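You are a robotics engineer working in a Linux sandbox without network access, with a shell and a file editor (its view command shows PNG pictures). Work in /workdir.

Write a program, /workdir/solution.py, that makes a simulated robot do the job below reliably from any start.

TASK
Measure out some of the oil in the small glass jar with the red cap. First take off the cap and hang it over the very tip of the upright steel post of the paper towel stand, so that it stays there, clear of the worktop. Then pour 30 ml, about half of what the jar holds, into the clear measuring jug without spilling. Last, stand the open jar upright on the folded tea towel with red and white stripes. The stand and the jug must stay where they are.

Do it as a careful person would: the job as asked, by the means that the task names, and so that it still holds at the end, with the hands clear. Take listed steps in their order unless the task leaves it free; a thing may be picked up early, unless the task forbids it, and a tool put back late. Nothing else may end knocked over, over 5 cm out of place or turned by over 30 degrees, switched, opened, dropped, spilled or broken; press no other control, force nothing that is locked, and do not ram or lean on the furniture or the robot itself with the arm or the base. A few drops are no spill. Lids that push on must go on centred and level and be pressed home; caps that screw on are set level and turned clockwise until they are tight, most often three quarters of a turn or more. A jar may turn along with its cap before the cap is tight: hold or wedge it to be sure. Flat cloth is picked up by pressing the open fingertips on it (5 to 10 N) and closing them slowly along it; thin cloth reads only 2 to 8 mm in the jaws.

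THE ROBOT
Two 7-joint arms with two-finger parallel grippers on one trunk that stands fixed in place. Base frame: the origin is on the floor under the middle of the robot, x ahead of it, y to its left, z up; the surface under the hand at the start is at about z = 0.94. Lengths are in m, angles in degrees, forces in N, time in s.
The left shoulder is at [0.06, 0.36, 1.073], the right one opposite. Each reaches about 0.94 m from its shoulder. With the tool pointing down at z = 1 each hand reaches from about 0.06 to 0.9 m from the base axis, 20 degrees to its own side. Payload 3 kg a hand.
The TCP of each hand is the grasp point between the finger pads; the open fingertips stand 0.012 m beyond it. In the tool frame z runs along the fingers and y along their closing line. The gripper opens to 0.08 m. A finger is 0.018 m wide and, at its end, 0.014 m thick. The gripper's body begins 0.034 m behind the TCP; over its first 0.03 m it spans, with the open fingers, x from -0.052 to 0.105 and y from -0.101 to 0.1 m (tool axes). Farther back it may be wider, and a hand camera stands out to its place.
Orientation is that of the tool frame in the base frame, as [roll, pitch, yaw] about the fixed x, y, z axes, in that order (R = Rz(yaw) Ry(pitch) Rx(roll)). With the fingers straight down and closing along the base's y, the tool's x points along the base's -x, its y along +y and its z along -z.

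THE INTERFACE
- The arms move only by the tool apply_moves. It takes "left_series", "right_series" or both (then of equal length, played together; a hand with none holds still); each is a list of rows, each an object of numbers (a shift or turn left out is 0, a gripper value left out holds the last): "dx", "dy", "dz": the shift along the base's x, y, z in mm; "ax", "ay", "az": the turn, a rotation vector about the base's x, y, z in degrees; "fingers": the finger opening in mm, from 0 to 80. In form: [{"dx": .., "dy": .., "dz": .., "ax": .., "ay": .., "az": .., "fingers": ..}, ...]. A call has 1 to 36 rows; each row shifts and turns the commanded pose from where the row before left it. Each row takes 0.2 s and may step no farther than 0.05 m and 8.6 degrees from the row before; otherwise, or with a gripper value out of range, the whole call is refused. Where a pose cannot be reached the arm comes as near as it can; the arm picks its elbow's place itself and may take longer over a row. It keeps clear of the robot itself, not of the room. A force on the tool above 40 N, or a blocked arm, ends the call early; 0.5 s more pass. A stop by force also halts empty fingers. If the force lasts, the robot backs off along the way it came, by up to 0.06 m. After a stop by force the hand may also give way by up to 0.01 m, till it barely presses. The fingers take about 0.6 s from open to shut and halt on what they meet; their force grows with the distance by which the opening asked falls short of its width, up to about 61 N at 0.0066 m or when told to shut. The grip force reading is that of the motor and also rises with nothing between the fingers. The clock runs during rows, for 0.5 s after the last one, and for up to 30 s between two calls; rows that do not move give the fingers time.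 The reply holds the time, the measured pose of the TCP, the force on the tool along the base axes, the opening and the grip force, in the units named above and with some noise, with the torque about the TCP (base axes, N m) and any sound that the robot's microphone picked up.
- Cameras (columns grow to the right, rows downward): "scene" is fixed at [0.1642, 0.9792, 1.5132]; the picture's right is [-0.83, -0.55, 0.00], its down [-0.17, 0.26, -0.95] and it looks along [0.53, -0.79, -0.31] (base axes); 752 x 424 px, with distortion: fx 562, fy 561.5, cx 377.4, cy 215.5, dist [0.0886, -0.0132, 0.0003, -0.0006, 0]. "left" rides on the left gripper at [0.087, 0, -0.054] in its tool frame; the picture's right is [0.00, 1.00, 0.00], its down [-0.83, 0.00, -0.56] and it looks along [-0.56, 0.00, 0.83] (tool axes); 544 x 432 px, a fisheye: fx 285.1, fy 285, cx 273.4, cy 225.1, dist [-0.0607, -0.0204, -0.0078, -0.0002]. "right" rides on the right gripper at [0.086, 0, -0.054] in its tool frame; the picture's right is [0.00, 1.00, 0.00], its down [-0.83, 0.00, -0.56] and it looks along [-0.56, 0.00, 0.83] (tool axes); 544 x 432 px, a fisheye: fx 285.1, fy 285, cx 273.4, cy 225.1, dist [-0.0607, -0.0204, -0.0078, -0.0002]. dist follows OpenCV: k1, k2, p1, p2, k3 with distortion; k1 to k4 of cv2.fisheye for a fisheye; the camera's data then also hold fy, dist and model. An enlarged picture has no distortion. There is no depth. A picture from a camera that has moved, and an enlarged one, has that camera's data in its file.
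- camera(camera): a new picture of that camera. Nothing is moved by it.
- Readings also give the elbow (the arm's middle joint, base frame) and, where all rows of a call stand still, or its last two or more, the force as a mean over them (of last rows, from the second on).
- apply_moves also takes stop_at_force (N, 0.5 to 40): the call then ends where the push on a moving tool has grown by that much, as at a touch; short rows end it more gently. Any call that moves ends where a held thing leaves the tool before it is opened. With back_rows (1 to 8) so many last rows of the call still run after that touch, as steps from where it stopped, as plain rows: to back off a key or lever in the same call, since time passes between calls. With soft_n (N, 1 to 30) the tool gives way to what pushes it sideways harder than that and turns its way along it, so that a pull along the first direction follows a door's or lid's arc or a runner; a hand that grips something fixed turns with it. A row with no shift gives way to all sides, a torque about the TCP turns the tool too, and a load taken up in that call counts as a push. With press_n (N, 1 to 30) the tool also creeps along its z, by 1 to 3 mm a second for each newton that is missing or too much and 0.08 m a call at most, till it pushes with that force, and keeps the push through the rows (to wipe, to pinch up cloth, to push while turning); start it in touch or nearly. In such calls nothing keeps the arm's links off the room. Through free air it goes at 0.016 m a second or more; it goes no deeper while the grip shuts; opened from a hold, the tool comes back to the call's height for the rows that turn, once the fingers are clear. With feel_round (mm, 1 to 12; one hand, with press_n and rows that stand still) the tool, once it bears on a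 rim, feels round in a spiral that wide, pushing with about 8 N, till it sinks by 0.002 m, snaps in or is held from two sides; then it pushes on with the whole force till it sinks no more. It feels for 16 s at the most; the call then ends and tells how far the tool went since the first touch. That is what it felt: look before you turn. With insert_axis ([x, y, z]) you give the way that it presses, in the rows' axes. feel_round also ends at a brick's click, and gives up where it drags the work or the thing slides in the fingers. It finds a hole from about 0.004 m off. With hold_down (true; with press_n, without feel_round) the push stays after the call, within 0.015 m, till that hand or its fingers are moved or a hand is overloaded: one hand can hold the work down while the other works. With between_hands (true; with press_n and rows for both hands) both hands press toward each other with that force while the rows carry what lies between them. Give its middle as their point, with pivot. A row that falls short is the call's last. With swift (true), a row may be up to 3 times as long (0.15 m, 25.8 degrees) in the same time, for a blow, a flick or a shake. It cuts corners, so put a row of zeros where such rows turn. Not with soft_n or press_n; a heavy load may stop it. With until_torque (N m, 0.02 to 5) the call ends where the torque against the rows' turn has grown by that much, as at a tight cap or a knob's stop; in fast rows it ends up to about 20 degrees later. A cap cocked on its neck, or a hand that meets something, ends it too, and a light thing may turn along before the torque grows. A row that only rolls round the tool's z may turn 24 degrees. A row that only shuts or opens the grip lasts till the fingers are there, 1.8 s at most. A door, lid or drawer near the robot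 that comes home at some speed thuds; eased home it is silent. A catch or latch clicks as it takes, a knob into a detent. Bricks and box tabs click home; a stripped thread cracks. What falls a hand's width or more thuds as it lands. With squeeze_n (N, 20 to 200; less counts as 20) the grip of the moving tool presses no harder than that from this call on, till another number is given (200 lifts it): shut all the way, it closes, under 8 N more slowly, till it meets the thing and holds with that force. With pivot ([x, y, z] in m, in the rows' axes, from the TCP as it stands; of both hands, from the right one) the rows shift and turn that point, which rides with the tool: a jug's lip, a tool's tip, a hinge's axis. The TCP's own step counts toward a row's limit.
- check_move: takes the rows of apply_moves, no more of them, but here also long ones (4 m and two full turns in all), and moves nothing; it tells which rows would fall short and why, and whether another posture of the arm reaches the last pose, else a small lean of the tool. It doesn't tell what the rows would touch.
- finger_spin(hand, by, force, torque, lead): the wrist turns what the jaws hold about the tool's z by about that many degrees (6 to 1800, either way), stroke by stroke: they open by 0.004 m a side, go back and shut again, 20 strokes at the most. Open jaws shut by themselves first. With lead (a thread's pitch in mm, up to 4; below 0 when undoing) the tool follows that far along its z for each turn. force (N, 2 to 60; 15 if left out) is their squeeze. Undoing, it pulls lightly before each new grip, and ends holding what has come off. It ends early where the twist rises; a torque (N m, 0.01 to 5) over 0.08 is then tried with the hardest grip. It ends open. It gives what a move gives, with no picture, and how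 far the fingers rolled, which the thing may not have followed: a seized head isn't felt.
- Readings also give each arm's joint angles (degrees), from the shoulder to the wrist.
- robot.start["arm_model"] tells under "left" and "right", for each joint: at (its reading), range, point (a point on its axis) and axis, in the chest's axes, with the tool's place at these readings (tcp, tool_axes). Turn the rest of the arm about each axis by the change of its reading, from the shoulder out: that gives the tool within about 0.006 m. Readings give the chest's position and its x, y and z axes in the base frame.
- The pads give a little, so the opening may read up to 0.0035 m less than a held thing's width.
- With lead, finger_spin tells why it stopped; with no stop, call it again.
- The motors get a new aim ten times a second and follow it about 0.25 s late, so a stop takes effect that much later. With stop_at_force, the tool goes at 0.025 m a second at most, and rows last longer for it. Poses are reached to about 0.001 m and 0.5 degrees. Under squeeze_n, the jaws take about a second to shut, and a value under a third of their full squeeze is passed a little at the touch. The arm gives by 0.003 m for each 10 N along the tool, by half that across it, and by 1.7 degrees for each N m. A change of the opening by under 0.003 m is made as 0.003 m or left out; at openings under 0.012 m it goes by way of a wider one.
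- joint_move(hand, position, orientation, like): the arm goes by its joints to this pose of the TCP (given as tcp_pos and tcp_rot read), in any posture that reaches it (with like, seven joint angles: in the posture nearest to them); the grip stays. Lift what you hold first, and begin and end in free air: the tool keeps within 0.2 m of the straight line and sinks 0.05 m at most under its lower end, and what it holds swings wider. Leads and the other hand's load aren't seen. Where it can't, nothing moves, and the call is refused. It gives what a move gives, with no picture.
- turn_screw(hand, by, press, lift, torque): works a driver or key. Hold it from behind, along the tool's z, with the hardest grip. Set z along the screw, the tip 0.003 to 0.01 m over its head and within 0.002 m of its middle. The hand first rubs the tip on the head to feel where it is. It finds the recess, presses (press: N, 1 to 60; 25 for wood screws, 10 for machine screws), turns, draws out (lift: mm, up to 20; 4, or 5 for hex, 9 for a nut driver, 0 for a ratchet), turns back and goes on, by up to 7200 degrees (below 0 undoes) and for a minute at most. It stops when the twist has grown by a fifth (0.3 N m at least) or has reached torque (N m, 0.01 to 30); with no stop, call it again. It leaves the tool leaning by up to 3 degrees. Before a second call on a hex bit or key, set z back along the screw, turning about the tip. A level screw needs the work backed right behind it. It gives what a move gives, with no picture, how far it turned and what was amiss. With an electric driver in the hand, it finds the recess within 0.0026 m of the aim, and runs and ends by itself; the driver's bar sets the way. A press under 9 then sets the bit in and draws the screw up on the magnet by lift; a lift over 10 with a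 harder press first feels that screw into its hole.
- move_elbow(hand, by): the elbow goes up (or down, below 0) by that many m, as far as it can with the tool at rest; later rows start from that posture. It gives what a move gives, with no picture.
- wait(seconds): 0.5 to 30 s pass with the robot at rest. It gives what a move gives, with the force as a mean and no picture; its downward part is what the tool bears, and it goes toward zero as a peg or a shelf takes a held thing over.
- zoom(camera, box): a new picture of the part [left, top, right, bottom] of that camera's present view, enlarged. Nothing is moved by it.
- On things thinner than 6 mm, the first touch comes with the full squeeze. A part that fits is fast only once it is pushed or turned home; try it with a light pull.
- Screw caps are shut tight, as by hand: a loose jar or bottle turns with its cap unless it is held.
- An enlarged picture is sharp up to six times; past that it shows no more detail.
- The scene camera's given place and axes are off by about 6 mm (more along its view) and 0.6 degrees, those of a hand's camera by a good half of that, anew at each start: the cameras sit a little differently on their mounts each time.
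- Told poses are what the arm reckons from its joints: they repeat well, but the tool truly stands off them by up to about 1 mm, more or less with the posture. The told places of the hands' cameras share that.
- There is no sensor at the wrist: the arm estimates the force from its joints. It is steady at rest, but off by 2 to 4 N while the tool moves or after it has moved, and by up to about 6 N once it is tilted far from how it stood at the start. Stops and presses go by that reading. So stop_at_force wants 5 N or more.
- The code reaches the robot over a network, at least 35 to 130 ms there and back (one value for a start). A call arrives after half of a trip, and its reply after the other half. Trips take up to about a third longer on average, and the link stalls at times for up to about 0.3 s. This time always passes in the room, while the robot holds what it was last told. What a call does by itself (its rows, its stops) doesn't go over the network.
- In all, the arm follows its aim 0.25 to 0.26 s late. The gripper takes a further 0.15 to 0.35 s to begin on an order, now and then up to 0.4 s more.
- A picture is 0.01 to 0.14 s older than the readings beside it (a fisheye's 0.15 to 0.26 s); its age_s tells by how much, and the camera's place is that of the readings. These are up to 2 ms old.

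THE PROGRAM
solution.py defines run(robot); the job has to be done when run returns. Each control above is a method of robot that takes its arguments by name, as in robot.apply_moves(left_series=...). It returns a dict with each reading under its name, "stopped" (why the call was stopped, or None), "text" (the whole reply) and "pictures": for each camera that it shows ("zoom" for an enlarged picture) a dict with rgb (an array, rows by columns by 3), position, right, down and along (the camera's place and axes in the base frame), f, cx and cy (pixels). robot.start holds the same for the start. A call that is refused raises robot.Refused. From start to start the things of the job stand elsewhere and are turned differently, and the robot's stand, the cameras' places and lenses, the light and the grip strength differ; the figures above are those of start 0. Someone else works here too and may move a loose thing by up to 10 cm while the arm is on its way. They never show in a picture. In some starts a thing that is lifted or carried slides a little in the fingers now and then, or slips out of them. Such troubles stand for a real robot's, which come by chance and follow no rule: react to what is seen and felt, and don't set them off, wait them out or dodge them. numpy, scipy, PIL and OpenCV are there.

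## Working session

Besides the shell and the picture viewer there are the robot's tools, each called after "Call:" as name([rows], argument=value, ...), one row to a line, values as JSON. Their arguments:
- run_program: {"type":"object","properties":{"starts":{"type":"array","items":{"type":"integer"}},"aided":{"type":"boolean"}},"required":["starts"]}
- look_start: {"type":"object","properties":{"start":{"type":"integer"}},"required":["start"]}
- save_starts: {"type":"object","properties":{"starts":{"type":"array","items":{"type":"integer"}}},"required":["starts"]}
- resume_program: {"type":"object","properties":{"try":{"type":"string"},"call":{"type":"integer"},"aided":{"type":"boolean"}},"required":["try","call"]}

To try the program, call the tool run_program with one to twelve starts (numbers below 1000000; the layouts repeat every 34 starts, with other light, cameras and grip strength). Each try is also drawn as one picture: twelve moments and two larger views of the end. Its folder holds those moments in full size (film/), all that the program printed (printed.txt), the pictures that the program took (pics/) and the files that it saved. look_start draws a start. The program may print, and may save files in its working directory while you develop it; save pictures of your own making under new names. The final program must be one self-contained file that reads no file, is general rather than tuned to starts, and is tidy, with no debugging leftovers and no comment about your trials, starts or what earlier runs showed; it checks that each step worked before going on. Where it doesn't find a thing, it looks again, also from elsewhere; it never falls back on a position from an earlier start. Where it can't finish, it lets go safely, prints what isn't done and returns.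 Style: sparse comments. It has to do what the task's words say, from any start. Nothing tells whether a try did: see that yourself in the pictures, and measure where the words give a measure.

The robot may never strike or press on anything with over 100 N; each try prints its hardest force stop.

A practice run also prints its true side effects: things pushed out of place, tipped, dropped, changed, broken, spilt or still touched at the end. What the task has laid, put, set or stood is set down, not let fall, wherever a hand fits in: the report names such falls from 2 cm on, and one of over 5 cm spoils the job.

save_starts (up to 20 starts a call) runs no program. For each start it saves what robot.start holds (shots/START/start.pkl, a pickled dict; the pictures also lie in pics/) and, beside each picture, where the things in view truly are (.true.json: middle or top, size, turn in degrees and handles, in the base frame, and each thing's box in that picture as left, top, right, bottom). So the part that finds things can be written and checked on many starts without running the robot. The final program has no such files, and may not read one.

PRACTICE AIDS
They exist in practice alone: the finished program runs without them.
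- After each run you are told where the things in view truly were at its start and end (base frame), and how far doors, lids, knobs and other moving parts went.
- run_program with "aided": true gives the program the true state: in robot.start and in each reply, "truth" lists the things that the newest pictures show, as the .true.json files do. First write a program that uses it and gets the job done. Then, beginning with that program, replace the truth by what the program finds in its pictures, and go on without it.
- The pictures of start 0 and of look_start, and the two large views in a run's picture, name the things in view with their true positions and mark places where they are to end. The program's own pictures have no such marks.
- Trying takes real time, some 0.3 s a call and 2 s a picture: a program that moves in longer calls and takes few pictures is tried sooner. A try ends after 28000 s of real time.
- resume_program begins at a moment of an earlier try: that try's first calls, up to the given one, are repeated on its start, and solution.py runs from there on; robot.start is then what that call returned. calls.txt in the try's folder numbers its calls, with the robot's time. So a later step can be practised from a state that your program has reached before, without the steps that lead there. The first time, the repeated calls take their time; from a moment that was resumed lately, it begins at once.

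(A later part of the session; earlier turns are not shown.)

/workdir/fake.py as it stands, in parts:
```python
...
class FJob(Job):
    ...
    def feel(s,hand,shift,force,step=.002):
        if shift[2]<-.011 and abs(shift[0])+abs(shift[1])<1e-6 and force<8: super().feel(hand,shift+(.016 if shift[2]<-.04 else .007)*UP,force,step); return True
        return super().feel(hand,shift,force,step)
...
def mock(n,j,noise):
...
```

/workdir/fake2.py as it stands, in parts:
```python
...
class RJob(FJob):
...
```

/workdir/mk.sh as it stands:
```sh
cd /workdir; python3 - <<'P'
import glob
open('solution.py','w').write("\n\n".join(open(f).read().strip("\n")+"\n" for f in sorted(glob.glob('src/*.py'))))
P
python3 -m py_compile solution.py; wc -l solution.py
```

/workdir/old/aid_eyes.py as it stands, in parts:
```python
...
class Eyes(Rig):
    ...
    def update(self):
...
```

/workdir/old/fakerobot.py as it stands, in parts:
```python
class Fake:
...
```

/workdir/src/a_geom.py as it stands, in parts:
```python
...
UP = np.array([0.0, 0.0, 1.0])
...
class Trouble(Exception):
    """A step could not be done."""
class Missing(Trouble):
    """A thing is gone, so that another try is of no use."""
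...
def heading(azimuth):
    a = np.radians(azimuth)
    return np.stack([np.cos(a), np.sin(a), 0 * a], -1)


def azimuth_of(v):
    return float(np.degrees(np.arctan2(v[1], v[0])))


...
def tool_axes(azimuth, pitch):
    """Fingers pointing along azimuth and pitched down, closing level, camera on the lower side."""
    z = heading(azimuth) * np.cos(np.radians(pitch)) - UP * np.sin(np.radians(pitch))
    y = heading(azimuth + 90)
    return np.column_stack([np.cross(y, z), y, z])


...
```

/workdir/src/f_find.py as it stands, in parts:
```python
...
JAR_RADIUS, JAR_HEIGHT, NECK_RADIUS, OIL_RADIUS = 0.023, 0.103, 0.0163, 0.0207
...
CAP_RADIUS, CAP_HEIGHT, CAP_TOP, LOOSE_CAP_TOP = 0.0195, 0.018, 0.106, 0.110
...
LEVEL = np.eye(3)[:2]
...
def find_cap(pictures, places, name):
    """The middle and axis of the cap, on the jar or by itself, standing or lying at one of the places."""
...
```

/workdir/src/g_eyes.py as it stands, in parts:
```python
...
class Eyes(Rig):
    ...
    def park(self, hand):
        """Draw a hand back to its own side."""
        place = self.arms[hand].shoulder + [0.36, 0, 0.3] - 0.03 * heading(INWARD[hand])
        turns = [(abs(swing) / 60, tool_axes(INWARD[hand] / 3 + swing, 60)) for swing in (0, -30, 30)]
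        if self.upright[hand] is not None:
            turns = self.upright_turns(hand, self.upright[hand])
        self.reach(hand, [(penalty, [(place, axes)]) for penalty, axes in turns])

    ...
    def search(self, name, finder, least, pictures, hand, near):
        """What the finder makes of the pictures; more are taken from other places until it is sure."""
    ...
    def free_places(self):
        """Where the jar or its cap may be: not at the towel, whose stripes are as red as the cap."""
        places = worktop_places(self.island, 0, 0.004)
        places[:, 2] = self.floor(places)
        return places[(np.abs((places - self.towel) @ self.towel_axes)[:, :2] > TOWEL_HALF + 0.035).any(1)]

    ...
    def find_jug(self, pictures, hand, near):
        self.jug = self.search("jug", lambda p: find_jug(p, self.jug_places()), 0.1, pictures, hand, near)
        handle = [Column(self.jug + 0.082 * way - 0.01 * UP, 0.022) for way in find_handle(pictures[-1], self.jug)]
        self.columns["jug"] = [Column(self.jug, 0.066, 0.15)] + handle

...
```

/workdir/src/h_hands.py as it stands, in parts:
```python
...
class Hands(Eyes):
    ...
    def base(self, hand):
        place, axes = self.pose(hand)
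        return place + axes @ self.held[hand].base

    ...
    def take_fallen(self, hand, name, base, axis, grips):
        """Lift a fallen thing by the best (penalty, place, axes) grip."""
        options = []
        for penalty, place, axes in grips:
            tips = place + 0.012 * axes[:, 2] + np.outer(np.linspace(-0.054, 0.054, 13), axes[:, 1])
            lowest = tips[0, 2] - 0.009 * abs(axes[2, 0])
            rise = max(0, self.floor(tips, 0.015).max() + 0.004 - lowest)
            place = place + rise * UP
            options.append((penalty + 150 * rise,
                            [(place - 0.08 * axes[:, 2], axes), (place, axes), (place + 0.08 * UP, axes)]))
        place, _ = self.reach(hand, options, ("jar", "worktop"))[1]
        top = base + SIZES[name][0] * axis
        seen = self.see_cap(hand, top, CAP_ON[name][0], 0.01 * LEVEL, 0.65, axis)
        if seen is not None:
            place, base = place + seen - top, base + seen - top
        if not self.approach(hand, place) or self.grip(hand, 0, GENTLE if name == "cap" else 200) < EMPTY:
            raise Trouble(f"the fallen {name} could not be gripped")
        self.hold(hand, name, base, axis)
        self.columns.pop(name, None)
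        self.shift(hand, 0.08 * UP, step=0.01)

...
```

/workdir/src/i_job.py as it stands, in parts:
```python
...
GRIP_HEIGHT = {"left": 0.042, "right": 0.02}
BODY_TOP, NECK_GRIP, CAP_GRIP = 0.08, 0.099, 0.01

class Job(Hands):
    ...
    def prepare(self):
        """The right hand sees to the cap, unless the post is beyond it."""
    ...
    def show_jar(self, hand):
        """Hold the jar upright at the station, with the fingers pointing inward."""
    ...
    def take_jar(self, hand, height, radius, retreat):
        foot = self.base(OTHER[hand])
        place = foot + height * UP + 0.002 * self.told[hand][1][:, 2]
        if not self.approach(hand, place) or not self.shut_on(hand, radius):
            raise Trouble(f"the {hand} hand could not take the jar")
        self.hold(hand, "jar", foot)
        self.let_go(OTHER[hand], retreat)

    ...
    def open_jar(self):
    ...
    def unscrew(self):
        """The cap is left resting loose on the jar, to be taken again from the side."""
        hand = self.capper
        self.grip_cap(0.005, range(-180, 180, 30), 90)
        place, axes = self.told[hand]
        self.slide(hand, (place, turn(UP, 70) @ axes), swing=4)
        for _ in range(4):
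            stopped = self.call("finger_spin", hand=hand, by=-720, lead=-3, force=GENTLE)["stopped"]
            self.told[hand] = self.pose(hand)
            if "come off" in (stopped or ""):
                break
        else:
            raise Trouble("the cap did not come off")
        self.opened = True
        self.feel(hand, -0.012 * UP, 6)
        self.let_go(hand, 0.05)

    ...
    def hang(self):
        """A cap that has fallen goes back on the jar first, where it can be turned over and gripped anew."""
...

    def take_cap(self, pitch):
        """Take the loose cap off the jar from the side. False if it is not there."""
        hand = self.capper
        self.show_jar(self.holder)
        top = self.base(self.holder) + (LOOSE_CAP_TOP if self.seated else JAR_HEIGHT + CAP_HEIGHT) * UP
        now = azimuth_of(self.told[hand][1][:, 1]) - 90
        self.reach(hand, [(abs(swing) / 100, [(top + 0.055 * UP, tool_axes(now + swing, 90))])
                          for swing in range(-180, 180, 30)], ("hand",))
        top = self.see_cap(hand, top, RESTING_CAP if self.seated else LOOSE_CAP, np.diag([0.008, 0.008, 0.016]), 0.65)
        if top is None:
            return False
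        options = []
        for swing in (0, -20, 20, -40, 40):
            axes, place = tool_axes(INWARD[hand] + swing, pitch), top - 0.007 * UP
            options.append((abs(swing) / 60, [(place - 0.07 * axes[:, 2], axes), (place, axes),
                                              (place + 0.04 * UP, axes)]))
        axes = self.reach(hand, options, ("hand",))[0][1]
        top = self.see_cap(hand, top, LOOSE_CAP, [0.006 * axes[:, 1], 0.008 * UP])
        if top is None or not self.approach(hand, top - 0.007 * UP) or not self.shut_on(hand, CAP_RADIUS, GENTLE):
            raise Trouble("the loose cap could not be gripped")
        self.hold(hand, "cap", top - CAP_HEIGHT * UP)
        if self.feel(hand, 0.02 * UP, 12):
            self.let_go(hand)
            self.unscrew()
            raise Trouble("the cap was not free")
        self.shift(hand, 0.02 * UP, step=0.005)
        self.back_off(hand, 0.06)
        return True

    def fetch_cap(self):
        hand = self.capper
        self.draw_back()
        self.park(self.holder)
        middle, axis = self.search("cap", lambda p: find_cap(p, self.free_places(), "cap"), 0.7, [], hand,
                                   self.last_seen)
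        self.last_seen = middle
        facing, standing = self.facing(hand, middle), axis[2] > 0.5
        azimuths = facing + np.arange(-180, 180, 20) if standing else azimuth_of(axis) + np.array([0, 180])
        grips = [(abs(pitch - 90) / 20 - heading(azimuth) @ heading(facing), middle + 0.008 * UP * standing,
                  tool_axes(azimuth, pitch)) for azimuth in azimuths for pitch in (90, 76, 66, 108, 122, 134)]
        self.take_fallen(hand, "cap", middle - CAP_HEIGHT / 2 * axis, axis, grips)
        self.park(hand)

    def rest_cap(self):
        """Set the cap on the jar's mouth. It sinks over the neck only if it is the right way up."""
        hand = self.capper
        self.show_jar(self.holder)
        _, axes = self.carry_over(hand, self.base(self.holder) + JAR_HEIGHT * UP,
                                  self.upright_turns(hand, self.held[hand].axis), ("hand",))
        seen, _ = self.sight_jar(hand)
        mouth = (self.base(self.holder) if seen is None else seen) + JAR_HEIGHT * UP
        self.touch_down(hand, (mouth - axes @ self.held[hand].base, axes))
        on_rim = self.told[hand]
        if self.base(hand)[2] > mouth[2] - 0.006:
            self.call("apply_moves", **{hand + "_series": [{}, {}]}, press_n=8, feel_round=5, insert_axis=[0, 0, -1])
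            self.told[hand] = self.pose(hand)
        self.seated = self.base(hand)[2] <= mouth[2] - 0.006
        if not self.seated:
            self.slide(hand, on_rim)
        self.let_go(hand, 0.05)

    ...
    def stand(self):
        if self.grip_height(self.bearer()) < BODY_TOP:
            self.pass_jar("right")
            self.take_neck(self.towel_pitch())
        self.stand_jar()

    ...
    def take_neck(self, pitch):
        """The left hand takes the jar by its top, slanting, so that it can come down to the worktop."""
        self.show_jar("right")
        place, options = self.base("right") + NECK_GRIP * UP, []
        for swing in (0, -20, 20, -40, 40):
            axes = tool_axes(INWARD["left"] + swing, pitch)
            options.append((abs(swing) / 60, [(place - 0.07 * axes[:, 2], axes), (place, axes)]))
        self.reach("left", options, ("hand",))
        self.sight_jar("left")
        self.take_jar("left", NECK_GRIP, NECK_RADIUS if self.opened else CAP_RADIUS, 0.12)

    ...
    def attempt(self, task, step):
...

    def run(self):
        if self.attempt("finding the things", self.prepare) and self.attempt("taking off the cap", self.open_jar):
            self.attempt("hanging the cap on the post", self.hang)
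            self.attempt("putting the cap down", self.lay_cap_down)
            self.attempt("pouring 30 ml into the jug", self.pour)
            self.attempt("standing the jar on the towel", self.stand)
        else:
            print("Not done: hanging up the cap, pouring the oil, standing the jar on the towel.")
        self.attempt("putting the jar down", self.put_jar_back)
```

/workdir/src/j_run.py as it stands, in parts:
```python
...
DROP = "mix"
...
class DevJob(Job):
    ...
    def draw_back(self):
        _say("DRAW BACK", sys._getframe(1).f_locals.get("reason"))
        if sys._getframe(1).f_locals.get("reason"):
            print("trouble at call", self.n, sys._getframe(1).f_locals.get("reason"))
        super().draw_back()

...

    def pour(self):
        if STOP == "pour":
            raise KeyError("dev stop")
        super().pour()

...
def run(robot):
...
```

```bash
cd /workdir && cp -r src old/src_023 && python3 - <<'E'
import re
p='src/i_job.py'; s=open(p).read()
old=s[s.index("    def fetch_cap(self):"):s.index("    def rest_cap(self):")]
new='''    def fetch_cap(self):
        hand = self.capper
        self.draw_back()
        self.park(self.holder)
        self.find_jug([], hand, self.jug)
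        middle, axis = self.search("cap", lambda p: find_cap(p, self.free_places(), "cap"), 0.7, [], hand,
                                   self.last_seen)
        self.last_seen = middle
        facing, standing = self.facing(hand, middle), axis[2] > 0.5
        azimuths = facing + np.arange(-180, 180, 20) if standing else azimuth_of(axis) + np.array([0, 180])
        leans = [(90, 0), (76, 0), (66, 0), (108, 0), (122, 0), (134, 0), (76, 0.006), (66, 0.006), (60, 0.006)]
        grips = [(abs(pitch - 90) / 20 + 150 * short - heading(azimuth) @ heading(facing),
                  middle + 0.008 * UP * standing - short * heading(azimuth), tool_axes(azimuth, pitch))
                 for azimuth in azimuths for pitch, short in leans]
        self.take_fallen(hand, "cap", middle - CAP_HEIGHT / 2 * axis, axis, grips)
        self.park(hand)

'''
open(p,'w').write(s.replace(old,new))
p='src/h_hands.py'; s=open(p).read()
s=s.replace("0.01 * LEVEL, 0.65, axis)","0.01 * LEVEL, 0.5, axis)")
open(p,'w').write(s)
E
sed -i 's/^DROP = .*/DROP = None/; s/^STOP = .*/STOP = None/; s/^REFUSE = .*/REFUSE = 0/' src/j_run.py; sh mk.sh
cat > fake3.py <<'E'
exec(open('fake2.py').read().split("kind=sys.argv[1]")[0])
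for n in map(int,sys.argv[2:]):
  for k in range(int(sys.argv[1])):
    r=Fake(n); j=RJob(r); j.trace=[]; mock(n,j,0); j.prepare(); g=globals(); rnd=np.random.default_rng(n*100+k)
    a=rnd.uniform(-100,100); d=rnd.uniform(.04,.075)
    p=np.r_[(j.tip-d*heading(j.facing(j.capper,j.tip)+a))[:2],.948]; way=heading(rnd.uniform(0,360))
    standing=True
    j.state={'pose':(p+.009*UP,UP) if standing else (p+.023*UP,way)}; g['find_cap']=lambda *a,**k:(j.state['pose'],1); g['find_lie']=lambda p,m,a:a
    j.trace=[]; t0=time.time()
    try:
        j.last_seen=None; j.open_jar(); j.last_seen=p; j.trace=[]; j.state.update(gone=True,inverted=False); j.hang()
        res='ok'
    except Trouble as e: res='FAIL '+str(e)
    print(n,k,j.capper,res,'a%.0f d%.3f'%(a,d),'jug%.2f'%(np.linalg.norm((p-j.jug)[:2])),'cpu %.0f'%(time.time()-t0),' '.join(j.trace),flush=True)
E
(python3 fake3.py 2 26 29 0 1 2 3 4 > /tmp/a.txt 2>&1 &  python3 fake3.py 2 5 6 7 8 9 10 11 > /tmp/b.txt 2>&1; wait); cat /tmp/a.txt /tmp/b.txt | cut -c1-150
```

```text
1832 solution.py
26 0 right ok a12 d0.066 jug0.29 cpu 8 TROUBLE[None] park:0.5/157 park:0.3/183 look_ov:1.0/186 look_ov:0.2/141 take_fa:1.7/17 TOOK h0.019 p66 x-0 park
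26 1 right ok a-56 d0.056 jug0.23 cpu 9 TROUBLE[None] park:0.5/157 park:0.3/183 look_ov:1.0/186 look_ov:0.3/112 take_fa:2.7/8 TOOK h0.019 p66 x-0 park
29 0 right ok a36 d0.049 jug0.48 cpu 9 TROUBLE[None] park:0.5/158 park:0.3/183 look_ov:1.2/175 look_ov:0.9/192 take_fa:3.6/10 TOOK h0.019 p60 x-1 park
29 1 right ok a9 d0.051 jug0.46 cpu 8 TROUBLE[None] park:0.5/158 park:0.3/183 look_ov:1.2/175 look_ov:0.9/191 take_fa:3.5/11 TOOK h0.019 p60 x-1 park:
0 0 right FAIL the right hand cannot reach its work a27 d0.049 jug0.48 cpu 13 TROUBLE[None] park:0.5/158 park:0.3/184 look_ov:1.0/172 look_ov:0.1/126 
0 1 right ok a2 d0.073 jug0.47 cpu 8 TROUBLE[None] park:0.5/158 park:0.3/184 look_ov:1.0/172 look_ov:0.1/146 take_fa:1.1/18 TOOK h0.018 p76 x-0 park:0
1 0 right ok a67 d0.061 jug0.41 cpu 8 TROUBLE[None] park:0.5/158 park:0.3/183 look_ov:1.0/151 look_ov:0.2/105 take_fa:2.0/8 TOOK h0.018 p76 x-0 park:0
1 1 right ok a89 d0.053 jug0.40 cpu 9 TROUBLE[None] park:0.5/158 park:0.3/183 look_ov:1.0/151 look_ov:0.2/88 take_fa:4.1/8 TOOK h0.019 p60 x-0 park:0.
2 0 right ok a29 d0.063 jug0.39 cpu 9 TROUBLE[None] park:0.5/158 park:0.3/183 look_ov:0.3/180 look_ov:0.1/134 take_fa:1.8/9 TOOK h0.018 p76 x-0 park:0
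2 1 right FAIL the right hand cannot reach its work a98 d0.059 jug0.44 cpu 13 TROUBLE[None] park:0.5/158 park:0.3/183 look_ov:0.3/180 look_ov:0.2/81 t
3 0 right ok a34 d0.060 jug0.33 cpu 9 TROUBLE[None] park:0.4/157 park:0.3/183 look_ov:1.0/190 look_ov:0.8/191 take_fa:2.2/11 TOOK h0.019 p66 x-0 park:
3 1 right ok a-20 d0.047 jug0.28 cpu 10 TROUBLE[None] park:0.4/157 park:0.3/183 look_ov:1.0/190 look_ov:0.8/191 take_fa:3.7/9 TOOK h0.019 p60 x-1 park
4 0 right ok a-60 d0.061 jug0.27 cpu 9 TROUBLE[None] park:0.5/158 park:0.3/182 look_ov:0.4/185 look_ov:0.1/110 take_fa:2.0/14 TOOK h0.019 p66 x-0 park
4 1 right ok a39 d0.053 jug0.36 cpu 10 TROUBLE[None] park:0.5/158 park:0.3/182 look_ov:0.4/185 look_ov:0.1/122 take_fa:3.3/10 TOOK h0.019 p66 x-0 park
5 0 right ok a13 d0.070 jug0.30 cpu 8 TROUBLE[None] park:0.5/158 park:0.3/183 look_ov:1.0/151 look_ov:0.1/143 take_fa:1.4/21 TOOK h0.019 p66 x-0 park:
5 1 right FAIL the right hand cannot reach its work a99 d0.062 jug0.34 cpu 12 TROUBLE[None] park:0.5/158 park:0.3/183 look_ov:1.0/151 look_ov:0.3/80 t
6 0 left FAIL the left hand cannot reach its work a-57 d0.040 jug0.30 cpu 12 TROUBLE[None] park:0.5/157 park:0.3/183 look_ov:0.4/143 look_ov:0.2/105 t
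6 1 left FAIL the left hand cannot reach its work a65 d0.040 jug0.34 cpu 12 TROUBLE[None] park:0.5/157 park:0.3/183 look_ov:0.4/143 look_ov:0.2/101 ta
7 0 right ok a-49 d0.049 jug0.34 cpu 10 TROUBLE[None] park:0.5/157 park:0.3/183 look_ov:1.0/192 look_ov:0.8/191 take_fa:3.6/11 TOOK h0.019 p60 x-1 par
7 1 right FAIL the right hand cannot reach its work a85 d0.073 jug0.45 cpu 13 TROUBLE[None] park:0.5/157 park:0.3/183 look_ov:1.0/192 look_ov:0.8/192 
8 0 right FAIL the right hand cannot reach its work a-32 d0.040 jug0.39 cpu 14 TROUBLE[None] park:0.5/157 park:0.3/183 look_ov:1.0/183 look_ov:0.1/118
8 1 right ok a-84 d0.050 jug0.36 cpu 10 TROUBLE[None] park:0.5/157 park:0.3/183 look_ov:1.0/183 look_ov:0.1/91 take_fa:3.8/11 TOOK h0.019 p60 x-0 park
9 0 right FAIL the right hand cannot reach its work a-99 d0.042 jug0.42 cpu 13 TROUBLE[None] park:0.5/158 park:0.3/182 look_ov:1.0/186 look_ov:0.8/192
9 1 right ok a45 d0.073 jug0.50 cpu 10 TROUBLE[None] park:0.5/158 park:0.3/182 look_ov:1.0/186 look_ov:0.3/129 take_fa:2.5/8 TOOK h0.017 p90 x-0 park:
10 0 right ok a4 d0.061 jug0.31 cpu 9 TROUBLE[None] park:0.5/157 park:0.3/183 look_ov:1.1/146 look_ov:0.1/138 take_fa:2.3/13 TOOK h0.019 p66 x-0 park:
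10 1 right FAIL the right hand cannot reach its work a23 d0.041 jug0.31 cpu 13 TROUBLE[None] park:0.5/157 park:0.3/183 look_ov:1.1/146 look_ov:0.1/122
11 0 right ok a-61 d0.048 jug0.39 cpu 8 TROUBLE[None] park:0.5/158 park:0.3/183 look_ov:1.0/179 look_ov:0.8/189 take_fa:3.8/9 TOOK h0.019 p60 x-1 park
11 1 right FAIL the right hand cannot reach its work a78 d0.042 jug0.48 cpu 13 TROUBLE[None] park:0.5/158 park:0.3/183 look_ov:1.0/179 look_ov:0.8/190
```

```bash
cd /workdir && sed -i 's/^DROP = .*/DROP = "cap"/; s/^STOP = .*/STOP = "pour"/' src/j_run.py; sh mk.sh
```

```text
1832 solution.py
```

Call:
run_program(starts=[128,131,134,141,142,143,144,145], aided=true)

```text
start 128: the program ran to its end; ended at 286 s after 157 calls; force stops 0; side effects: spice is still touched; picture: runs/024_start128/film.png
truly, at the start (base frame, m): spice jar middle [0.563, -0.153, 0.991], turned 23.0 degrees; lid middle [0.563, -0.153, 1.037], turned 23.0 degrees; paper towel stand middle [0.742, -0.059, 1.097], turned 26.0 degrees; measuring jug middle [0.598, 0.171, 1.012], turned -101.0 degrees; folded tea towel middle [0.705, 0.397, 0.948], turned 179.0 degrees; drinking glass middle [0.497, -0.38, 1.022], turned 180.0 degrees
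truly, at the end (base frame, m): spice jar middle [0.4, 0.0, 1.317], turned -149.0 degrees; lid middle [0.742, -0.059, 1.246], turned 89.0 degrees; paper towel stand middle [0.742, -0.059, 1.097], turned 26.0 degrees; measuring jug middle [0.598, 0.171, 1.012], turned -101.0 degrees; folded tea towel middle [0.705, 0.397, 0.948], turned 179.0 degrees; drinking glass middle [0.497, -0.38, 1.022], turned 180.0 degrees
truly, parts that move: dishwasher program dial turns from 0 (shut) to 240 (open) degrees: 0 at the start, 0 to 0 on the way, 0 at the end
dev drop cap
trouble at call 74 the cap slipped out of the fingers
KeyError 'dev stop'

start 131: the program ran to its end; ended at 286 s after 156 calls; force stops 0; side effects: spice is still touched; picture: runs/024_start131/film.png
truly, at the start (base frame, m): spice jar middle [0.498, -0.224, 0.991], turned 100.0 degrees; lid middle [0.498, -0.224, 1.037], turned 100.0 degrees; paper towel stand middle [0.836, -0.132, 1.097], turned -11.0 degrees; measuring jug middle [0.665, 0.295, 1.012], turned 76.0 degrees; folded tea towel middle [0.956, 0.283, 0.948], turned -120.0 degrees
truly, at the end (base frame, m): spice jar middle [0.398, 0.0, 1.317], turned 172.0 degrees; lid middle [0.835, -0.132, 1.246], turned 1.0 degrees; paper towel stand middle [0.836, -0.132, 1.097], turned -11.0 degrees; measuring jug middle [0.665, 0.295, 1.012], turned 76.0 degrees; folded tea towel middle [0.956, 0.283, 0.948], turned -120.0 degrees
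truly, parts that move: dishwasher program dial turns from 0 (shut) to 240 (open) degrees: 0 at the start, 0 to 0 on the way, 0 at the end
dev drop cap
trouble at call 72 the cap slipped out of the fingers
KeyError 'dev stop'

start 134: the program ran to its end; ended at 446 s after 237 calls; force stops 0; side effects: spice is still touched; picture: runs/024_start134/film.png
truly, at the start (base frame, m): spice jar middle [0.718, -0.264, 0.991], turned 135.0 degrees; lid middle [0.718, -0.264, 1.037], turned 135.0 degrees; paper towel stand middle [0.892, -0.011, 1.097], turned -69.0 degrees; measuring jug middle [0.623, -0.057, 1.012], turned -67.0 degrees; folded tea towel middle [0.737, 0.257, 0.948], turned -156.0 degrees
truly, at the end (base frame, m): spice jar middle [0.399, 0.0, 1.318], turned 169.0 degrees; lid middle [0.892, -0.011, 1.246], turned 33.0 degrees; paper towel stand middle [0.892, -0.011, 1.097], turned -69.0 degrees; measuring jug middle [0.623, -0.057, 1.012], turned -67.0 degrees; folded tea towel middle [0.737, 0.257, 0.948], turned -156.0 degrees
dev drop cap
trouble at call 73 the cap slipped out of the fingers
trouble at call 103 the cap slipped out of the fingers
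KeyError 'dev stop'

start 141: the program ran to its end; ended at 311 s after 177 calls; force stops 0; side effects: spice is still touched; picture: runs/024_start141/film.png
truly, at the start (base frame, m): spice jar middle [0.483, -0.245, 0.991], turned 66.0 degrees; lid middle [0.483, -0.245, 1.037], turned 66.0 degrees; paper towel stand middle [0.662, 0.005, 1.097], turned 14.0 degrees; measuring jug middle [0.519, 0.245, 1.012], turned -175.0 degrees; folded tea towel middle [0.834, 0.254, 0.948], turned -178.0 degrees
truly, at the end (base frame, m): spice jar middle [0.4, 0.0, 1.319], turned -174.0 degrees; lid middle [0.662, 0.005, 1.246], turned 141.0 degrees; paper towel stand middle [0.662, 0.005, 1.097], turned 14.0 degrees; measuring jug middle [0.519, 0.245, 1.012], turned -175.0 degrees; folded tea towel middle [0.834, 0.254, 0.948], turned -178.0 degrees
dev drop cap
trouble at call 72 the cap slipped out of the fingers
KeyError 'dev stop'

start 142: the program ran to its end; ended at 300 s after 160 calls; force stops 0; side effects: spice is still touched; picture: runs/024_start142/film.png
truly, at the start (base frame, m): spice jar middle [0.543, 0.214, 0.991], turned -39.0 degrees; lid middle [0.543, 0.214, 1.037], turned -39.0 degrees; paper towel stand middle [0.622, 0.501, 1.097], turned -154.0 degrees; measuring jug middle [0.306, 0.588, 1.012], turned 21.0 degrees; folded tea towel middle [0.532, 0.88, 0.948], turned 177.0 degrees
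truly, at the end (base frame, m): spice jar middle [0.4, -0.001, 1.316], turned 166.0 degrees; lid middle [0.622, 0.501, 1.246], turned -78.0 degrees; paper towel stand middle [0.622, 0.501, 1.097], turned -154.0 degrees; measuring jug middle [0.306, 0.588, 1.012], turned 21.0 degrees; folded tea towel middle [0.532, 0.88, 0.948], turned 177.0 degrees; drinking glass middle [0.691, 0.083, 1.022], turned -135.0 degrees; drinking glass middle [0.754, 0.019, 1.023], turned -135.0 degrees
truly, parts that move: dishwasher program dial turns from 0 (shut) to 240 (open) degrees: 0 at the start, 0 to 0 on the way, 0 at the end
dev drop cap
trouble at call 77 the cap slipped out of the fingers
KeyError 'dev stop'

start 143: the program ran to its end; ended at 411 s after 219 calls; force stops 0; side effects: spice is still touched; picture: runs/024_start143/film.png
truly, at the start (base frame, m): spice jar middle [0.483, -0.111, 0.991], turned 26.0 degrees; lid middle [0.483, -0.111, 1.037], turned 26.0 degrees; paper towel stand middle [0.839, -0.242, 1.097], turned 84.0 degrees; measuring jug middle [0.724, 0.116, 1.012], turned -170.0 degrees; folded tea towel middle [0.961, 0.327, 0.948], turned -150.0 degrees; drinking glass middle [0.547, -0.43, 1.022], turned 180.0 degrees
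truly, at the end (base frame, m): spice jar middle [0.4, 0.001, 1.308], turned -154.0 degrees; lid middle [0.839, -0.243, 1.246], turned 107.0 degrees; paper towel stand middle [0.839, -0.242, 1.097], turned 84.0 degrees; measuring jug middle [0.724, 0.116, 1.012], turned -170.0 degrees; folded tea towel middle [0.961, 0.327, 0.948], turned -150.0 degrees; drinking glass middle [0.547, -0.43, 1.022], turned 180.0 degrees; dish rack middle [0.63, -0.57, 1.004], turned -90.0 degrees; drinking glass middle [0.547, -0.52, 1.023], turned 180.0 degrees
dev drop cap
trouble at call 75 the cap slipped out of the fingers
trouble at call 147 the cap did not come to rest
KeyError 'dev stop'

start 144: the program ran to its end; ended at 237 s after 124 calls; force stops 0; side effects: spice is still touched; picture: runs/024_start144/film.png
truly, at the start (base frame, m): spice jar middle [0.441, -0.089, 0.991], turned 45.0 degrees; lid middle [0.441, -0.089, 1.037], turned 45.0 degrees; paper towel stand middle [0.671, -0.161, 1.097], turned -81.0 degrees; measuring jug middle [0.632, 0.228, 1.012], turned -95.0 degrees; folded tea towel middle [0.859, 0.184, 0.948], turned 65.0 degrees
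truly, at the end (base frame, m): spice jar middle [0.42, 0.389, 1.38], turned -166.0 degrees; lid middle [0.41, -0.992, 0.947], turned -97.0 degrees; paper towel stand middle [0.671, -0.161, 1.097], turned -81.0 degrees; measuring jug middle [0.632, 0.228, 1.012], turned -95.0 degrees; folded tea towel middle [0.859, 0.184, 0.948], turned 65.0 degrees; drinking glass middle [0.447, -0.48, 1.022], turned 180.0 degrees; drinking glass middle [0.447, -0.57, 1.023], turned 180.0 degrees; wine glass middle [0.447, -0.664, 1.043], turned 180.0 degrees
dev drop cap
trouble at call 87 the cap slipped out of the fingers
trouble at call 121 the cap was not found
Not done: hanging the cap on the post (the cap was not found).
KeyError 'dev stop'

start 145: the program ran to its end; ended at 212 s after 111 calls; force stops 0; side effects: spice is still touched; picture: runs/024_start145/film.png
truly, at the start (base frame, m): spice jar middle [0.642, -0.063, 0.991], turned -93.0 degrees; lid middle [0.642, -0.063, 1.037], turned -93.0 degrees; paper towel stand middle [0.813, -0.215, 1.097], turned -46.0 degrees; measuring jug middle [0.665, 0.217, 1.012], turned 12.0 degrees; folded tea towel middle [0.963, 0.245, 0.948], turned -20.0 degrees
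truly, at the end (base frame, m): spice jar middle [0.42, 0.39, 1.38], turned -165.0 degrees; lid middle [0.158, -0.069, 0.065], turned 11.0 degrees; paper towel stand middle [0.813, -0.215, 1.097], turned -46.0 degrees; measuring jug middle [0.665, 0.217, 1.012], turned 12.0 degrees; folded tea towel middle [0.963, 0.245, 0.948], turned -20.0 degrees; drinking glass middle [0.547, -0.43, 1.022], turned 180.0 degrees; drinking glass middle [0.547, -0.52, 1.023], turned 180.0 degrees; wine glass middle [0.547, -0.614, 1.043], turned 180.0 degrees
dev drop cap
trouble at call 72 the cap slipped out of the fingers
trouble at call 107 the cap was not found
Not done: hanging the cap on the post (the cap was not found).
KeyError 'dev stop'
```

```bash
cd /workdir && grep -v "^      " runs/024_start143/dev.txt | awk '$1>=95 && $1<=170' | cut -c1-210 | sed 's/attempt\/hang\///' | grep -v -E "reach joint|park" | head -60
```

```text
96   PIC fetch_cap/search/look_over right {'left': [0.4195, 0.3889, 1.3279]} TRUE foot [0.42, 0.39, 1.3275] 0 -154.0 cap [0.723, -0.169, 0.958] 180
97 fetch_cap/take_fallen/reach/bend joint 201.9 right [0.722, -0.1744, 1.0373] F [-2.2, -0.2, 1.0] w 0.0449 0.08  dq 1
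99   PIC fetch_cap/take_fallen/see_cap right {'left': [0.4194, 0.3888, 1.3279]} TRUE foot [0.42, 0.39, 1.3275] 0 -154.0 cap [0.723, -0.169, 0.958] 180
100 fetch_cap/take_fallen/approach/slide apply 204.6 right [0.722, -0.1702, 0.9968] F [-1.9, 1.1, 1.3] w 0.0449 0.08  
101 fetch_cap/take_fallen/approach/feel apply 207.6 right [0.7225, -0.17, 0.958] F [-0.3, -1.4, 1.8] w 0.0449 0.08  
102 fetch_cap/take_fallen/grip apply 211.4 right [0.7226, -0.1698, 0.958] F [-0.3, -1.3, 1.9] w 0.0449 0.0375  
103 fetch_cap/take_fallen/shift/slide apply 214.6 right [0.7222, -0.1699, 1.0375] F [-0.4, 0.1, 0.2] w 0.0449 0.0373  
106 rest_cap/show_jar/reach/bend joint 221.2 left [0.4009, 0.0509, 1.31] F [-0.7, -3.1, -3.1] w 0.0449 0.0373  dq 1
107 rest_cap/show_jar/slide apply 222.6 left [0.401, 0.0008, 1.3101] F [-0.1, -2.5, -3.0] w 0.0449 0.0373  
108 rest_cap/carry_over/reach/bend joint 224.6 right [0.4546, -0.1852, 1.4359] F [-0.3, 0.0, 2.1] w 0.0449 0.0373  dq 1
109 rest_cap/carry_over/reach/bend joint 227.1 right [0.4004, -0.0008, 1.4361] F [-1.9, 0.0, 1.4] w 0.0449 0.0373  dq 3
111   PIC rest_cap/sight_jar right {'left': [0.4001, -0.0001, 1.2647], 'right': [0.4, -0.0004, 1.4179]} TRUE foot [0.401, 0.001, 1.2645] 0 -154.0 cap [0.4, 0.0, 1.436] 180
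112 rest_cap/touch_down/slide apply 229.4 right [0.4006, -0.0004, 1.4171] F [-0.7, 0.3, 2.5] w 0.0449 0.0373  
113 rest_cap/touch_down/feel apply 234.2 right [0.4003, -0.0006, 1.3828] F [0.2, -0.1, 1.8] w 0.0449 0.0373 stopped in row 21 (right hand): the force on the tool changed by as much as was asked; th
114 rest_cap apply 251.4 right [0.4014, 0.0036, 1.3815] F [-5.2, -0.9, 11.1] w 0.0449 0.0373  
115 rest_cap/slide apply 252.2 right [0.4007, 0.0005, 1.3819] F [-2.4, 3.0, 9.9] w 0.0449 0.0373  
116 rest_cap/let_go/grip apply 254.0 right [0.4007, -0.0008, 1.379] F [-2.7, -1.2, 1.6] w 0.0449 0.0534  
117 rest_cap/let_go/feel apply 255.8 right [0.4013, -0.0013, 1.3987] F [-0.6, -1.8, 1.0] w 0.0449 0.0534  
118 rest_cap/let_go/slide apply 257.1 right [0.4011, 0.001, 1.4317] F [-1.5, 0.1, 1.0] w 0.0449 0.0534  
119 rest_cap/let_go/grip apply 258.9 right [0.4009, 0.001, 1.4317] F [-1.6, 0.0, 1.1] w 0.0449 0.08  
120 take_cap/show_jar/slide apply 259.7 left [0.4013, 0.001, 1.3097] F [-0.1, -3.0, -4.1] w 0.0449 0.08  
121 take_cap/reach/bend joint 260.9 right [0.4007, 0.0002, 1.4417] F [-1.8, 0.5, 2.1] w 0.0449 0.08  dq 0
123   PIC take_cap/see_cap right {'left': [0.4004, 0.0001, 1.2652]} TRUE foot [0.401, 0.001, 1.2635] 0 -154.0 cap [0.401, 0.001, 1.384] 180
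124 take_cap/reach/bend joint 264.3 right [0.3518, 0.0181, 1.4546] F [-1.1, 2.8, 3.3] w 0.0449 0.08  dq 4
125 take_cap/reach/bend joint 266.3 right [0.3558, -0.0306, 1.4988] F [-2.4, 1.3, 0.0] w 0.0449 0.08  dq 25
126 take_cap/reach/bend joint 268.1 right [0.4017, -0.0698, 1.3768] F [-1.7, 2.5, 2.5] w 0.0449 0.08  dq 1
128   PIC take_cap/see_cap right {'left': [0.4004, -0.0, 1.2652]} TRUE foot [0.401, 0.001, 1.2635] 0 -154.0 cap [0.401, 0.001, 1.385] 180
129 take_cap/approach/slide apply 270.6 right [0.4003, -0.0392, 1.3778] F [-0.6, 2.2, 3.7] w 0.0449 0.08  
130 take_cap/approach/feel apply 273.4 right [0.4008, 0.0001, 1.3774] F [-2.1, 1.9, 3.8] w 0.0449 0.08  
131 take_cap/shut_on/grip apply 277.3 right [0.4011, 0.0001, 1.3773] F [-2.1, 1.9, 3.7] w 0.0449 0.038  
132 take_cap/feel apply 280.1 right [0.4009, 0.0003, 1.3969] F [-1.8, 0.8, 1.5] w 0.0449 0.038  
133 take_cap/shift/slide apply 282.1 right [0.4005, -0.0002, 1.4173] F [-1.7, 3.0, 3.8] w 0.0449 0.038  
134 take_cap/back_off/shift/slide apply 283.7 right [0.4011, -0.0605, 1.4176] F [-2.8, 2.4, 3.3] w 0.0449 0.038  
136   PIC see_held_cap right {'left': [0.4005, -0.0, 1.2652], 'right': [0.4012, -0.0597, 1.4066]} TRUE foot [0.401, 0.001, 1.2635] 0 -154.0 cap [0.401, -0.059, 1.424] 180
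137 rest_cap/show_jar/slide apply 285.9 left [0.4013, 0.0009, 1.3096] F [-1.4, -2.1, -4.7] w 0.0449 0.038  
138 rest_cap/carry_over/reach/bend joint 287.8 right [0.4009, -0.0936, 1.4461] F [-0.8, 3.1, 1.6] w 0.0449 0.038  dq 1
139 rest_cap/carry_over/reach/bend joint 289.2 right [0.396, -0.1379, 1.4796] F [-0.8, 2.3, 0.8] w 0.0449 0.038  dq 0
140 rest_cap/carry_over/reach/bend joint 291.0 right [0.4107, -0.0922, 1.475] F [-0.5, 1.5, 1.1] w 0.0449 0.038  dq 0
141 rest_cap/carry_over/reach/bend joint 292.7 right [0.4136, -0.0453, 1.4558] F [-1.3, 1.4, 3.5] w 0.0449 0.038  dq 1
142 rest_cap/carry_over/reach/bend joint 294.4 right [0.4012, 0.0003, 1.4249] F [-0.6, 0.6, 3.4] w 0.0449 0.038  dq 1
144   PIC rest_cap/sight_jar right {'left': [0.4004, 0.0001, 1.2652], 'right': [0.4005, -0.0004, 1.4183]} TRUE foot [0.401, 0.001, 1.2635] 0 -154.0 cap [0.402, 0.002, 1.436] 0
145 rest_cap/touch_down/slide apply 296.7 right [0.4001, 0.0005, 1.4111] F [-0.9, 2.3, 2.4] w 0.0449 0.038  
146 rest_cap/touch_down/feel apply 302.1 right [0.4006, 0.0003, 1.3655] F [0.3, 0.7, 3.9] w 0.0449 0.038  
147 rest_cap/touch_down/slide apply 303.5 right [0.4005, 0.0008, 1.4117] F [-1.4, 1.0, 4.5] w 0.0449 0.038  
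148 rest_cap/show_jar/slide apply 304.3 left [0.4012, 0.0013, 1.3028] F [-1.3, -1.2, -3.9] w 0.0449 0.038  
149 rest_cap/carry_over/reach/bend joint 305.3 right [0.4017, 0.0006, 1.4242] F [-1.3, 2.0, 2.7] w 0.0449 0.038  dq 1
151   PIC rest_cap/sight_jar right {'left': [0.4006, 0.0003, 1.2648], 'right': [0.401, -0.0004, 1.4179]} TRUE foot [0.401, 0.001, 1.2565] 0 -154.0 cap [0.402, 0.002, 1.435] 0
152   PIC rest_cap/sight_jar right {'left': [0.4006, 0.0003, 1.2648], 'right': [0.401, -0.0004, 1.4179]} TRUE foot [0.401, 0.001, 1.2565] 0 -154.0 cap [0.402, 0.002, 1.435] 0
153 rest_cap/touch_down/slide apply 307.9 right [0.4015, 0.0005, 1.4048] F [-1.2, 0.4, 2.9] w 0.0449 0.038  
154 rest_cap/touch_down/feel apply 313.1 right [0.4012, 0.0011, 1.3653] F [1.6, 2.9, 4.9] w 0.0449 0.038 stopped in row 23 (right hand): the force on the tool changed by as much as was asked; the c
155 rest_cap/let_go/grip apply 314.9 right [0.4012, 0.001, 1.3654] F [1.6, 2.8, 3.9] w 0.0449 0.0538  
156 rest_cap/let_go/feel apply 316.8 right [0.3906, -0.0155, 1.3651] F [-0.3, 2.4, 3.2] w 0.0449 0.0538  
157 rest_cap/let_go/slide apply 318.0 right [0.3746, -0.0415, 1.3654] F [0.5, 1.3, 3.2] w 0.0449 0.0538  
158 rest_cap/let_go/grip apply 319.8 right [0.3746, -0.0416, 1.3654] F [0.3, 1.2, 3.0] w 0.0449 0.0798  
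159 take_cap/show_jar/slide apply 320.6 left [0.4013, 0.0009, 1.3027] F [-0.9, -2.7, -2.6] w 0.0449 0.0798  
160 take_cap/reach/bend joint 322.5 right [0.349, 0.0118, 1.4758] F [0.1, 0.3, 1.2] w 0.0449 0.0798  dq 1
161 take_cap/reach/bend joint 323.9 right [0.3109, 0.0498, 1.5458] F [-1.8, 1.6, 2.5] w 0.0449 0.0798  dq 2
162 take_cap/reach/bend joint 325.9 right [0.2899, 0.092, 1.5419] F [-1.2, 4.1, 2.7] w 0.0449 0.0798  dq 2
163 take_cap/reach/bend joint 328.0 right [0.3021, 0.0963, 1.5029] F [-1.4, 2.1, 1.0] w 0.0449 0.0798  dq 2
164 take_cap/reach/bend joint 330.0 right [0.3464, 0.0627, 1.4594] F [0.5, 1.0, 1.6] w 0.0449 0.0798  dq 2
```

```bash
cd /workdir && grep -v "^      " runs/024_start134/dev.txt | awk '$1>=88 && $1<=112' | cut -c1-230 | sed 's/attempt\/hang\///' | head -30
```

```text
88 fetch_cap/find_jug/search/look_over/reach/bend joint 190.5 right [0.5398, -0.085, 1.3257] F [0.4, 1.4, -1.1] w 0.0447 0.08  dq 2
90   PIC fetch_cap/find_jug/search/look_over right {'left': [0.4202, 0.3918, 1.3312]} TRUE foot [0.42, 0.392, 1.3295] 0 170.0 cap [0.794, 0.003, 0.958] 0
91 fetch_cap/search/look_over/reach/bend joint 194.9 right [0.609, -0.095, 1.3502] F [0.7, 2.2, -0.3] w 0.0447 0.08  dq 1
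93   PIC fetch_cap/search/look_over right {'left': [0.4202, 0.3919, 1.3312]} TRUE foot [0.42, 0.393, 1.3295] 0 170.0 cap [0.794, 0.003, 0.958] 0
94 fetch_cap/take_fallen/reach/bend joint 200.1 right [0.7031, -0.0754, 1.2969] F [1.1, 1.9, -0.8] w 0.0447 0.08  dq 1
95 fetch_cap/take_fallen/reach/bend joint 201.7 right [0.7832, -0.0118, 1.0435] F [1.6, 0.6, 0.1] w 0.0447 0.08  dq 1
97   PIC fetch_cap/take_fallen/see_cap right {'left': [0.4202, 0.3921, 1.3313]} TRUE foot [0.42, 0.393, 1.3295] 0 170.0 cap [0.794, 0.003, 0.958] 0
98 fetch_cap/take_fallen/approach/slide apply 204.1 right [0.7889, -0.0038, 1.0049] F [1.3, 1.0, 0.5] w 0.0447 0.08  
99 fetch_cap/take_fallen/approach/feel apply 206.9 right [0.7954, 0.0025, 0.9662] F [4.6, 0.4, 1.4] w 0.0447 0.08  
100 fetch_cap/take_fallen/grip apply 210.7 right [0.7955, 0.0025, 0.9659] F [4.5, 0.5, 1.6] w 0.0445 0.0376  
101 fetch_cap/take_fallen/shift/slide apply 213.9 right [0.7951, 0.0028, 1.0459] F [2.1, 0.6, -0.3] w 0.0445 0.0376  
102 fetch_cap/park/reach/bend joint 216.0 right [0.6773, -0.2349, 1.3119] F [2.3, 1.6, 0.8] w 0.0445 0.0374  dq 1
103 fetch_cap/park/reach/bend joint_move RAISED the cap slipped out of the fingers 219.9 [0.4201, 0.3907, 1.3729] [0.6268, -0.2794, 1.3446]
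104 attempt/draw_back/draw_back/grip apply 222.1 right [0.6268, -0.2793, 1.3446] F [1.3, 2.7, -0.9] w 0.0445 0.0798  
105 attempt/draw_back/draw_back/back_off/shift/slide apply 223.5 right [0.6106, -0.2891, 1.3899] F [1.1, 2.3, -1.3] w 0.0445 0.0798  
106 attempt/draw_back/draw_back/park/reach/bend joint 225.4 right [0.4196, -0.3907, 1.3731] F [2.1, 0.7, 0.8] w 0.0445 0.0798  dq 1
107 take_cap/show_jar/reach/bend joint 227.3 left [0.4003, 0.0485, 1.306] F [0.9, 2.3, 3.1] w 0.0445 0.0798  dq 1
108 take_cap/show_jar/slide apply 228.7 left [0.3999, -0.0022, 1.3059] F [1.2, 2.4, 2.3] w 0.0445 0.0798  
109 take_cap/reach/bend joint 230.5 right [0.457, -0.1957, 1.4303] F [2.1, 1.1, 0.7] w 0.0445 0.0798  dq 1
110 take_cap/reach/bend joint 232.2 right [0.4003, -0.0005, 1.4293] F [1.9, 2.6, 0.3] w 0.0445 0.0798  dq 9
112   PIC take_cap/see_cap right {'left': [0.3998, 0.0002, 1.2652]} TRUE foot [0.399, 0.001, 1.2645] 0 170.0 cap [0.606, -0.282, 0.958] 180
```

```bash
cd /workdir && python3 - <<'E'
p='src/i_job.py'; s=open(p).read()
def rep(a,b,n=1):
    global s
    assert s.count(a)==n,(a,s.count(a))
    s=s.replace(a,b)
rep('''        self.opened = True
        self.feel(hand, -0.012 * UP, 6)''','''        self.feel(hand, -0.012 * UP, 6)''')
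rep('''            raise Trouble("the cap was not free")
''','''            raise Trouble("the cap was not free")
        self.opened = True
''')
rep('''        self.seated = self.base(hand)[2] <= mouth[2] - 0.006
''','''        self.opened, self.seated = False, self.base(hand)[2] <= mouth[2] - 0.006
''')
rep('''        """The left hand takes the jar by its top, slanting, so that it can come down to the worktop."""
        self.show_jar("right")
        place, options = self.base("right") + NECK_GRIP * UP, []
''','''        """The left hand takes the jar high up, slanting, so that it can come down to the worktop."""
        height, radius = (NECK_GRIP, NECK_RADIUS) if self.opened else (SHOULDER_GRIP, JAR_RADIUS)
        self.show_jar("right")
        place, options = self.base("right") + height * UP, []
''')
rep('''self.take_jar("left", NECK_GRIP, NECK_RADIUS if self.opened else CAP_RADIUS, 0.12)''','''self.take_jar("left", height, radius, 0.12)''')
rep("BODY_TOP, NECK_GRIP, CAP_GRIP = 0.08, 0.099, 0.01","SHOULDER_GRIP, BODY_TOP, NECK_GRIP, CAP_GRIP = 0.066, 0.08, 0.099, 0.01")
s=s.replace("take_neck","take_high")
old=s[s.index("    def run(self):"):]
rep(old,'''    def run(self):
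        if self.attempt("finding the things", self.prepare) and self.attempt("undoing the cap", self.open_jar):
            self.attempt("hanging the cap on the post", self.hang)
            self.attempt("putting the cap down", self.lay_cap_down)
        else:
            print("Not done: hanging the cap on the post.")
        if self.opened:
            self.attempt("pouring 30 ml into the jug", self.pour)
            self.attempt("standing the jar on the towel", self.stand)
        else:
            print("Not done: pouring 30 ml into the jug, standing the open jar on the towel.")
        self.attempt("putting the jar down", self.put_jar_back)
''')
open(p,'w').write(s)
p='src/j_run.py'; s=open(p).read()
rep('''    def pour(self):''','''    def take_cap(self, pitch):
        if DROP == "nocap":
            raise Missing("dev")
        return super().take_cap(pitch)

    def pour(self):''')
open(p,'w').write(s)
E
grep -n "take_neck\|opened" fake.py src/*.py | cut -c1-160; sed -i 's/^DROP = .*/DROP = "nocap"/; s/^STOP = .*/STOP = None/' src/j_run.py; sh mk.sh; cat ff.sh; sed -i 's/^DROP = .*/DROP = None/' src/j_run.py; sh mk.sh; sh ff.sh > /dev/null 2>&1; grep -c " ok " /tmp/f.txt; sed -i 's/^DROP = .*/DROP = "nocap"/' src/j_run.py; sh mk.sh
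```

```text
src/i_job.py:18:        self.label_turned, self.opened, self.seated, self.full = False, False, True, None
src/i_job.py:255:        self.opened = True
src/i_job.py:290:        self.opened, self.seated = False, self.base(hand)[2] <= mouth[2] - 0.006
src/i_job.py:438:        height, radius = (NECK_GRIP, NECK_RADIUS) if self.opened else (SHOULDER_GRIP, JAR_RADIUS)
src/i_job.py:516:        if self.opened:
1841 solution.py
export OMP_NUM_THREADS=1
timeout 550 python3 fake.py $(seq 0 16) > /tmp/f1.txt 2>&1 &
timeout 550 python3 fake.py $(seq 17 33) > /tmp/f2.txt 2>&1; wait
cat /tmp/f1.txt /tmp/f2.txt > /tmp/f.txt
1841 solution.py
34
1841 solution.py
```

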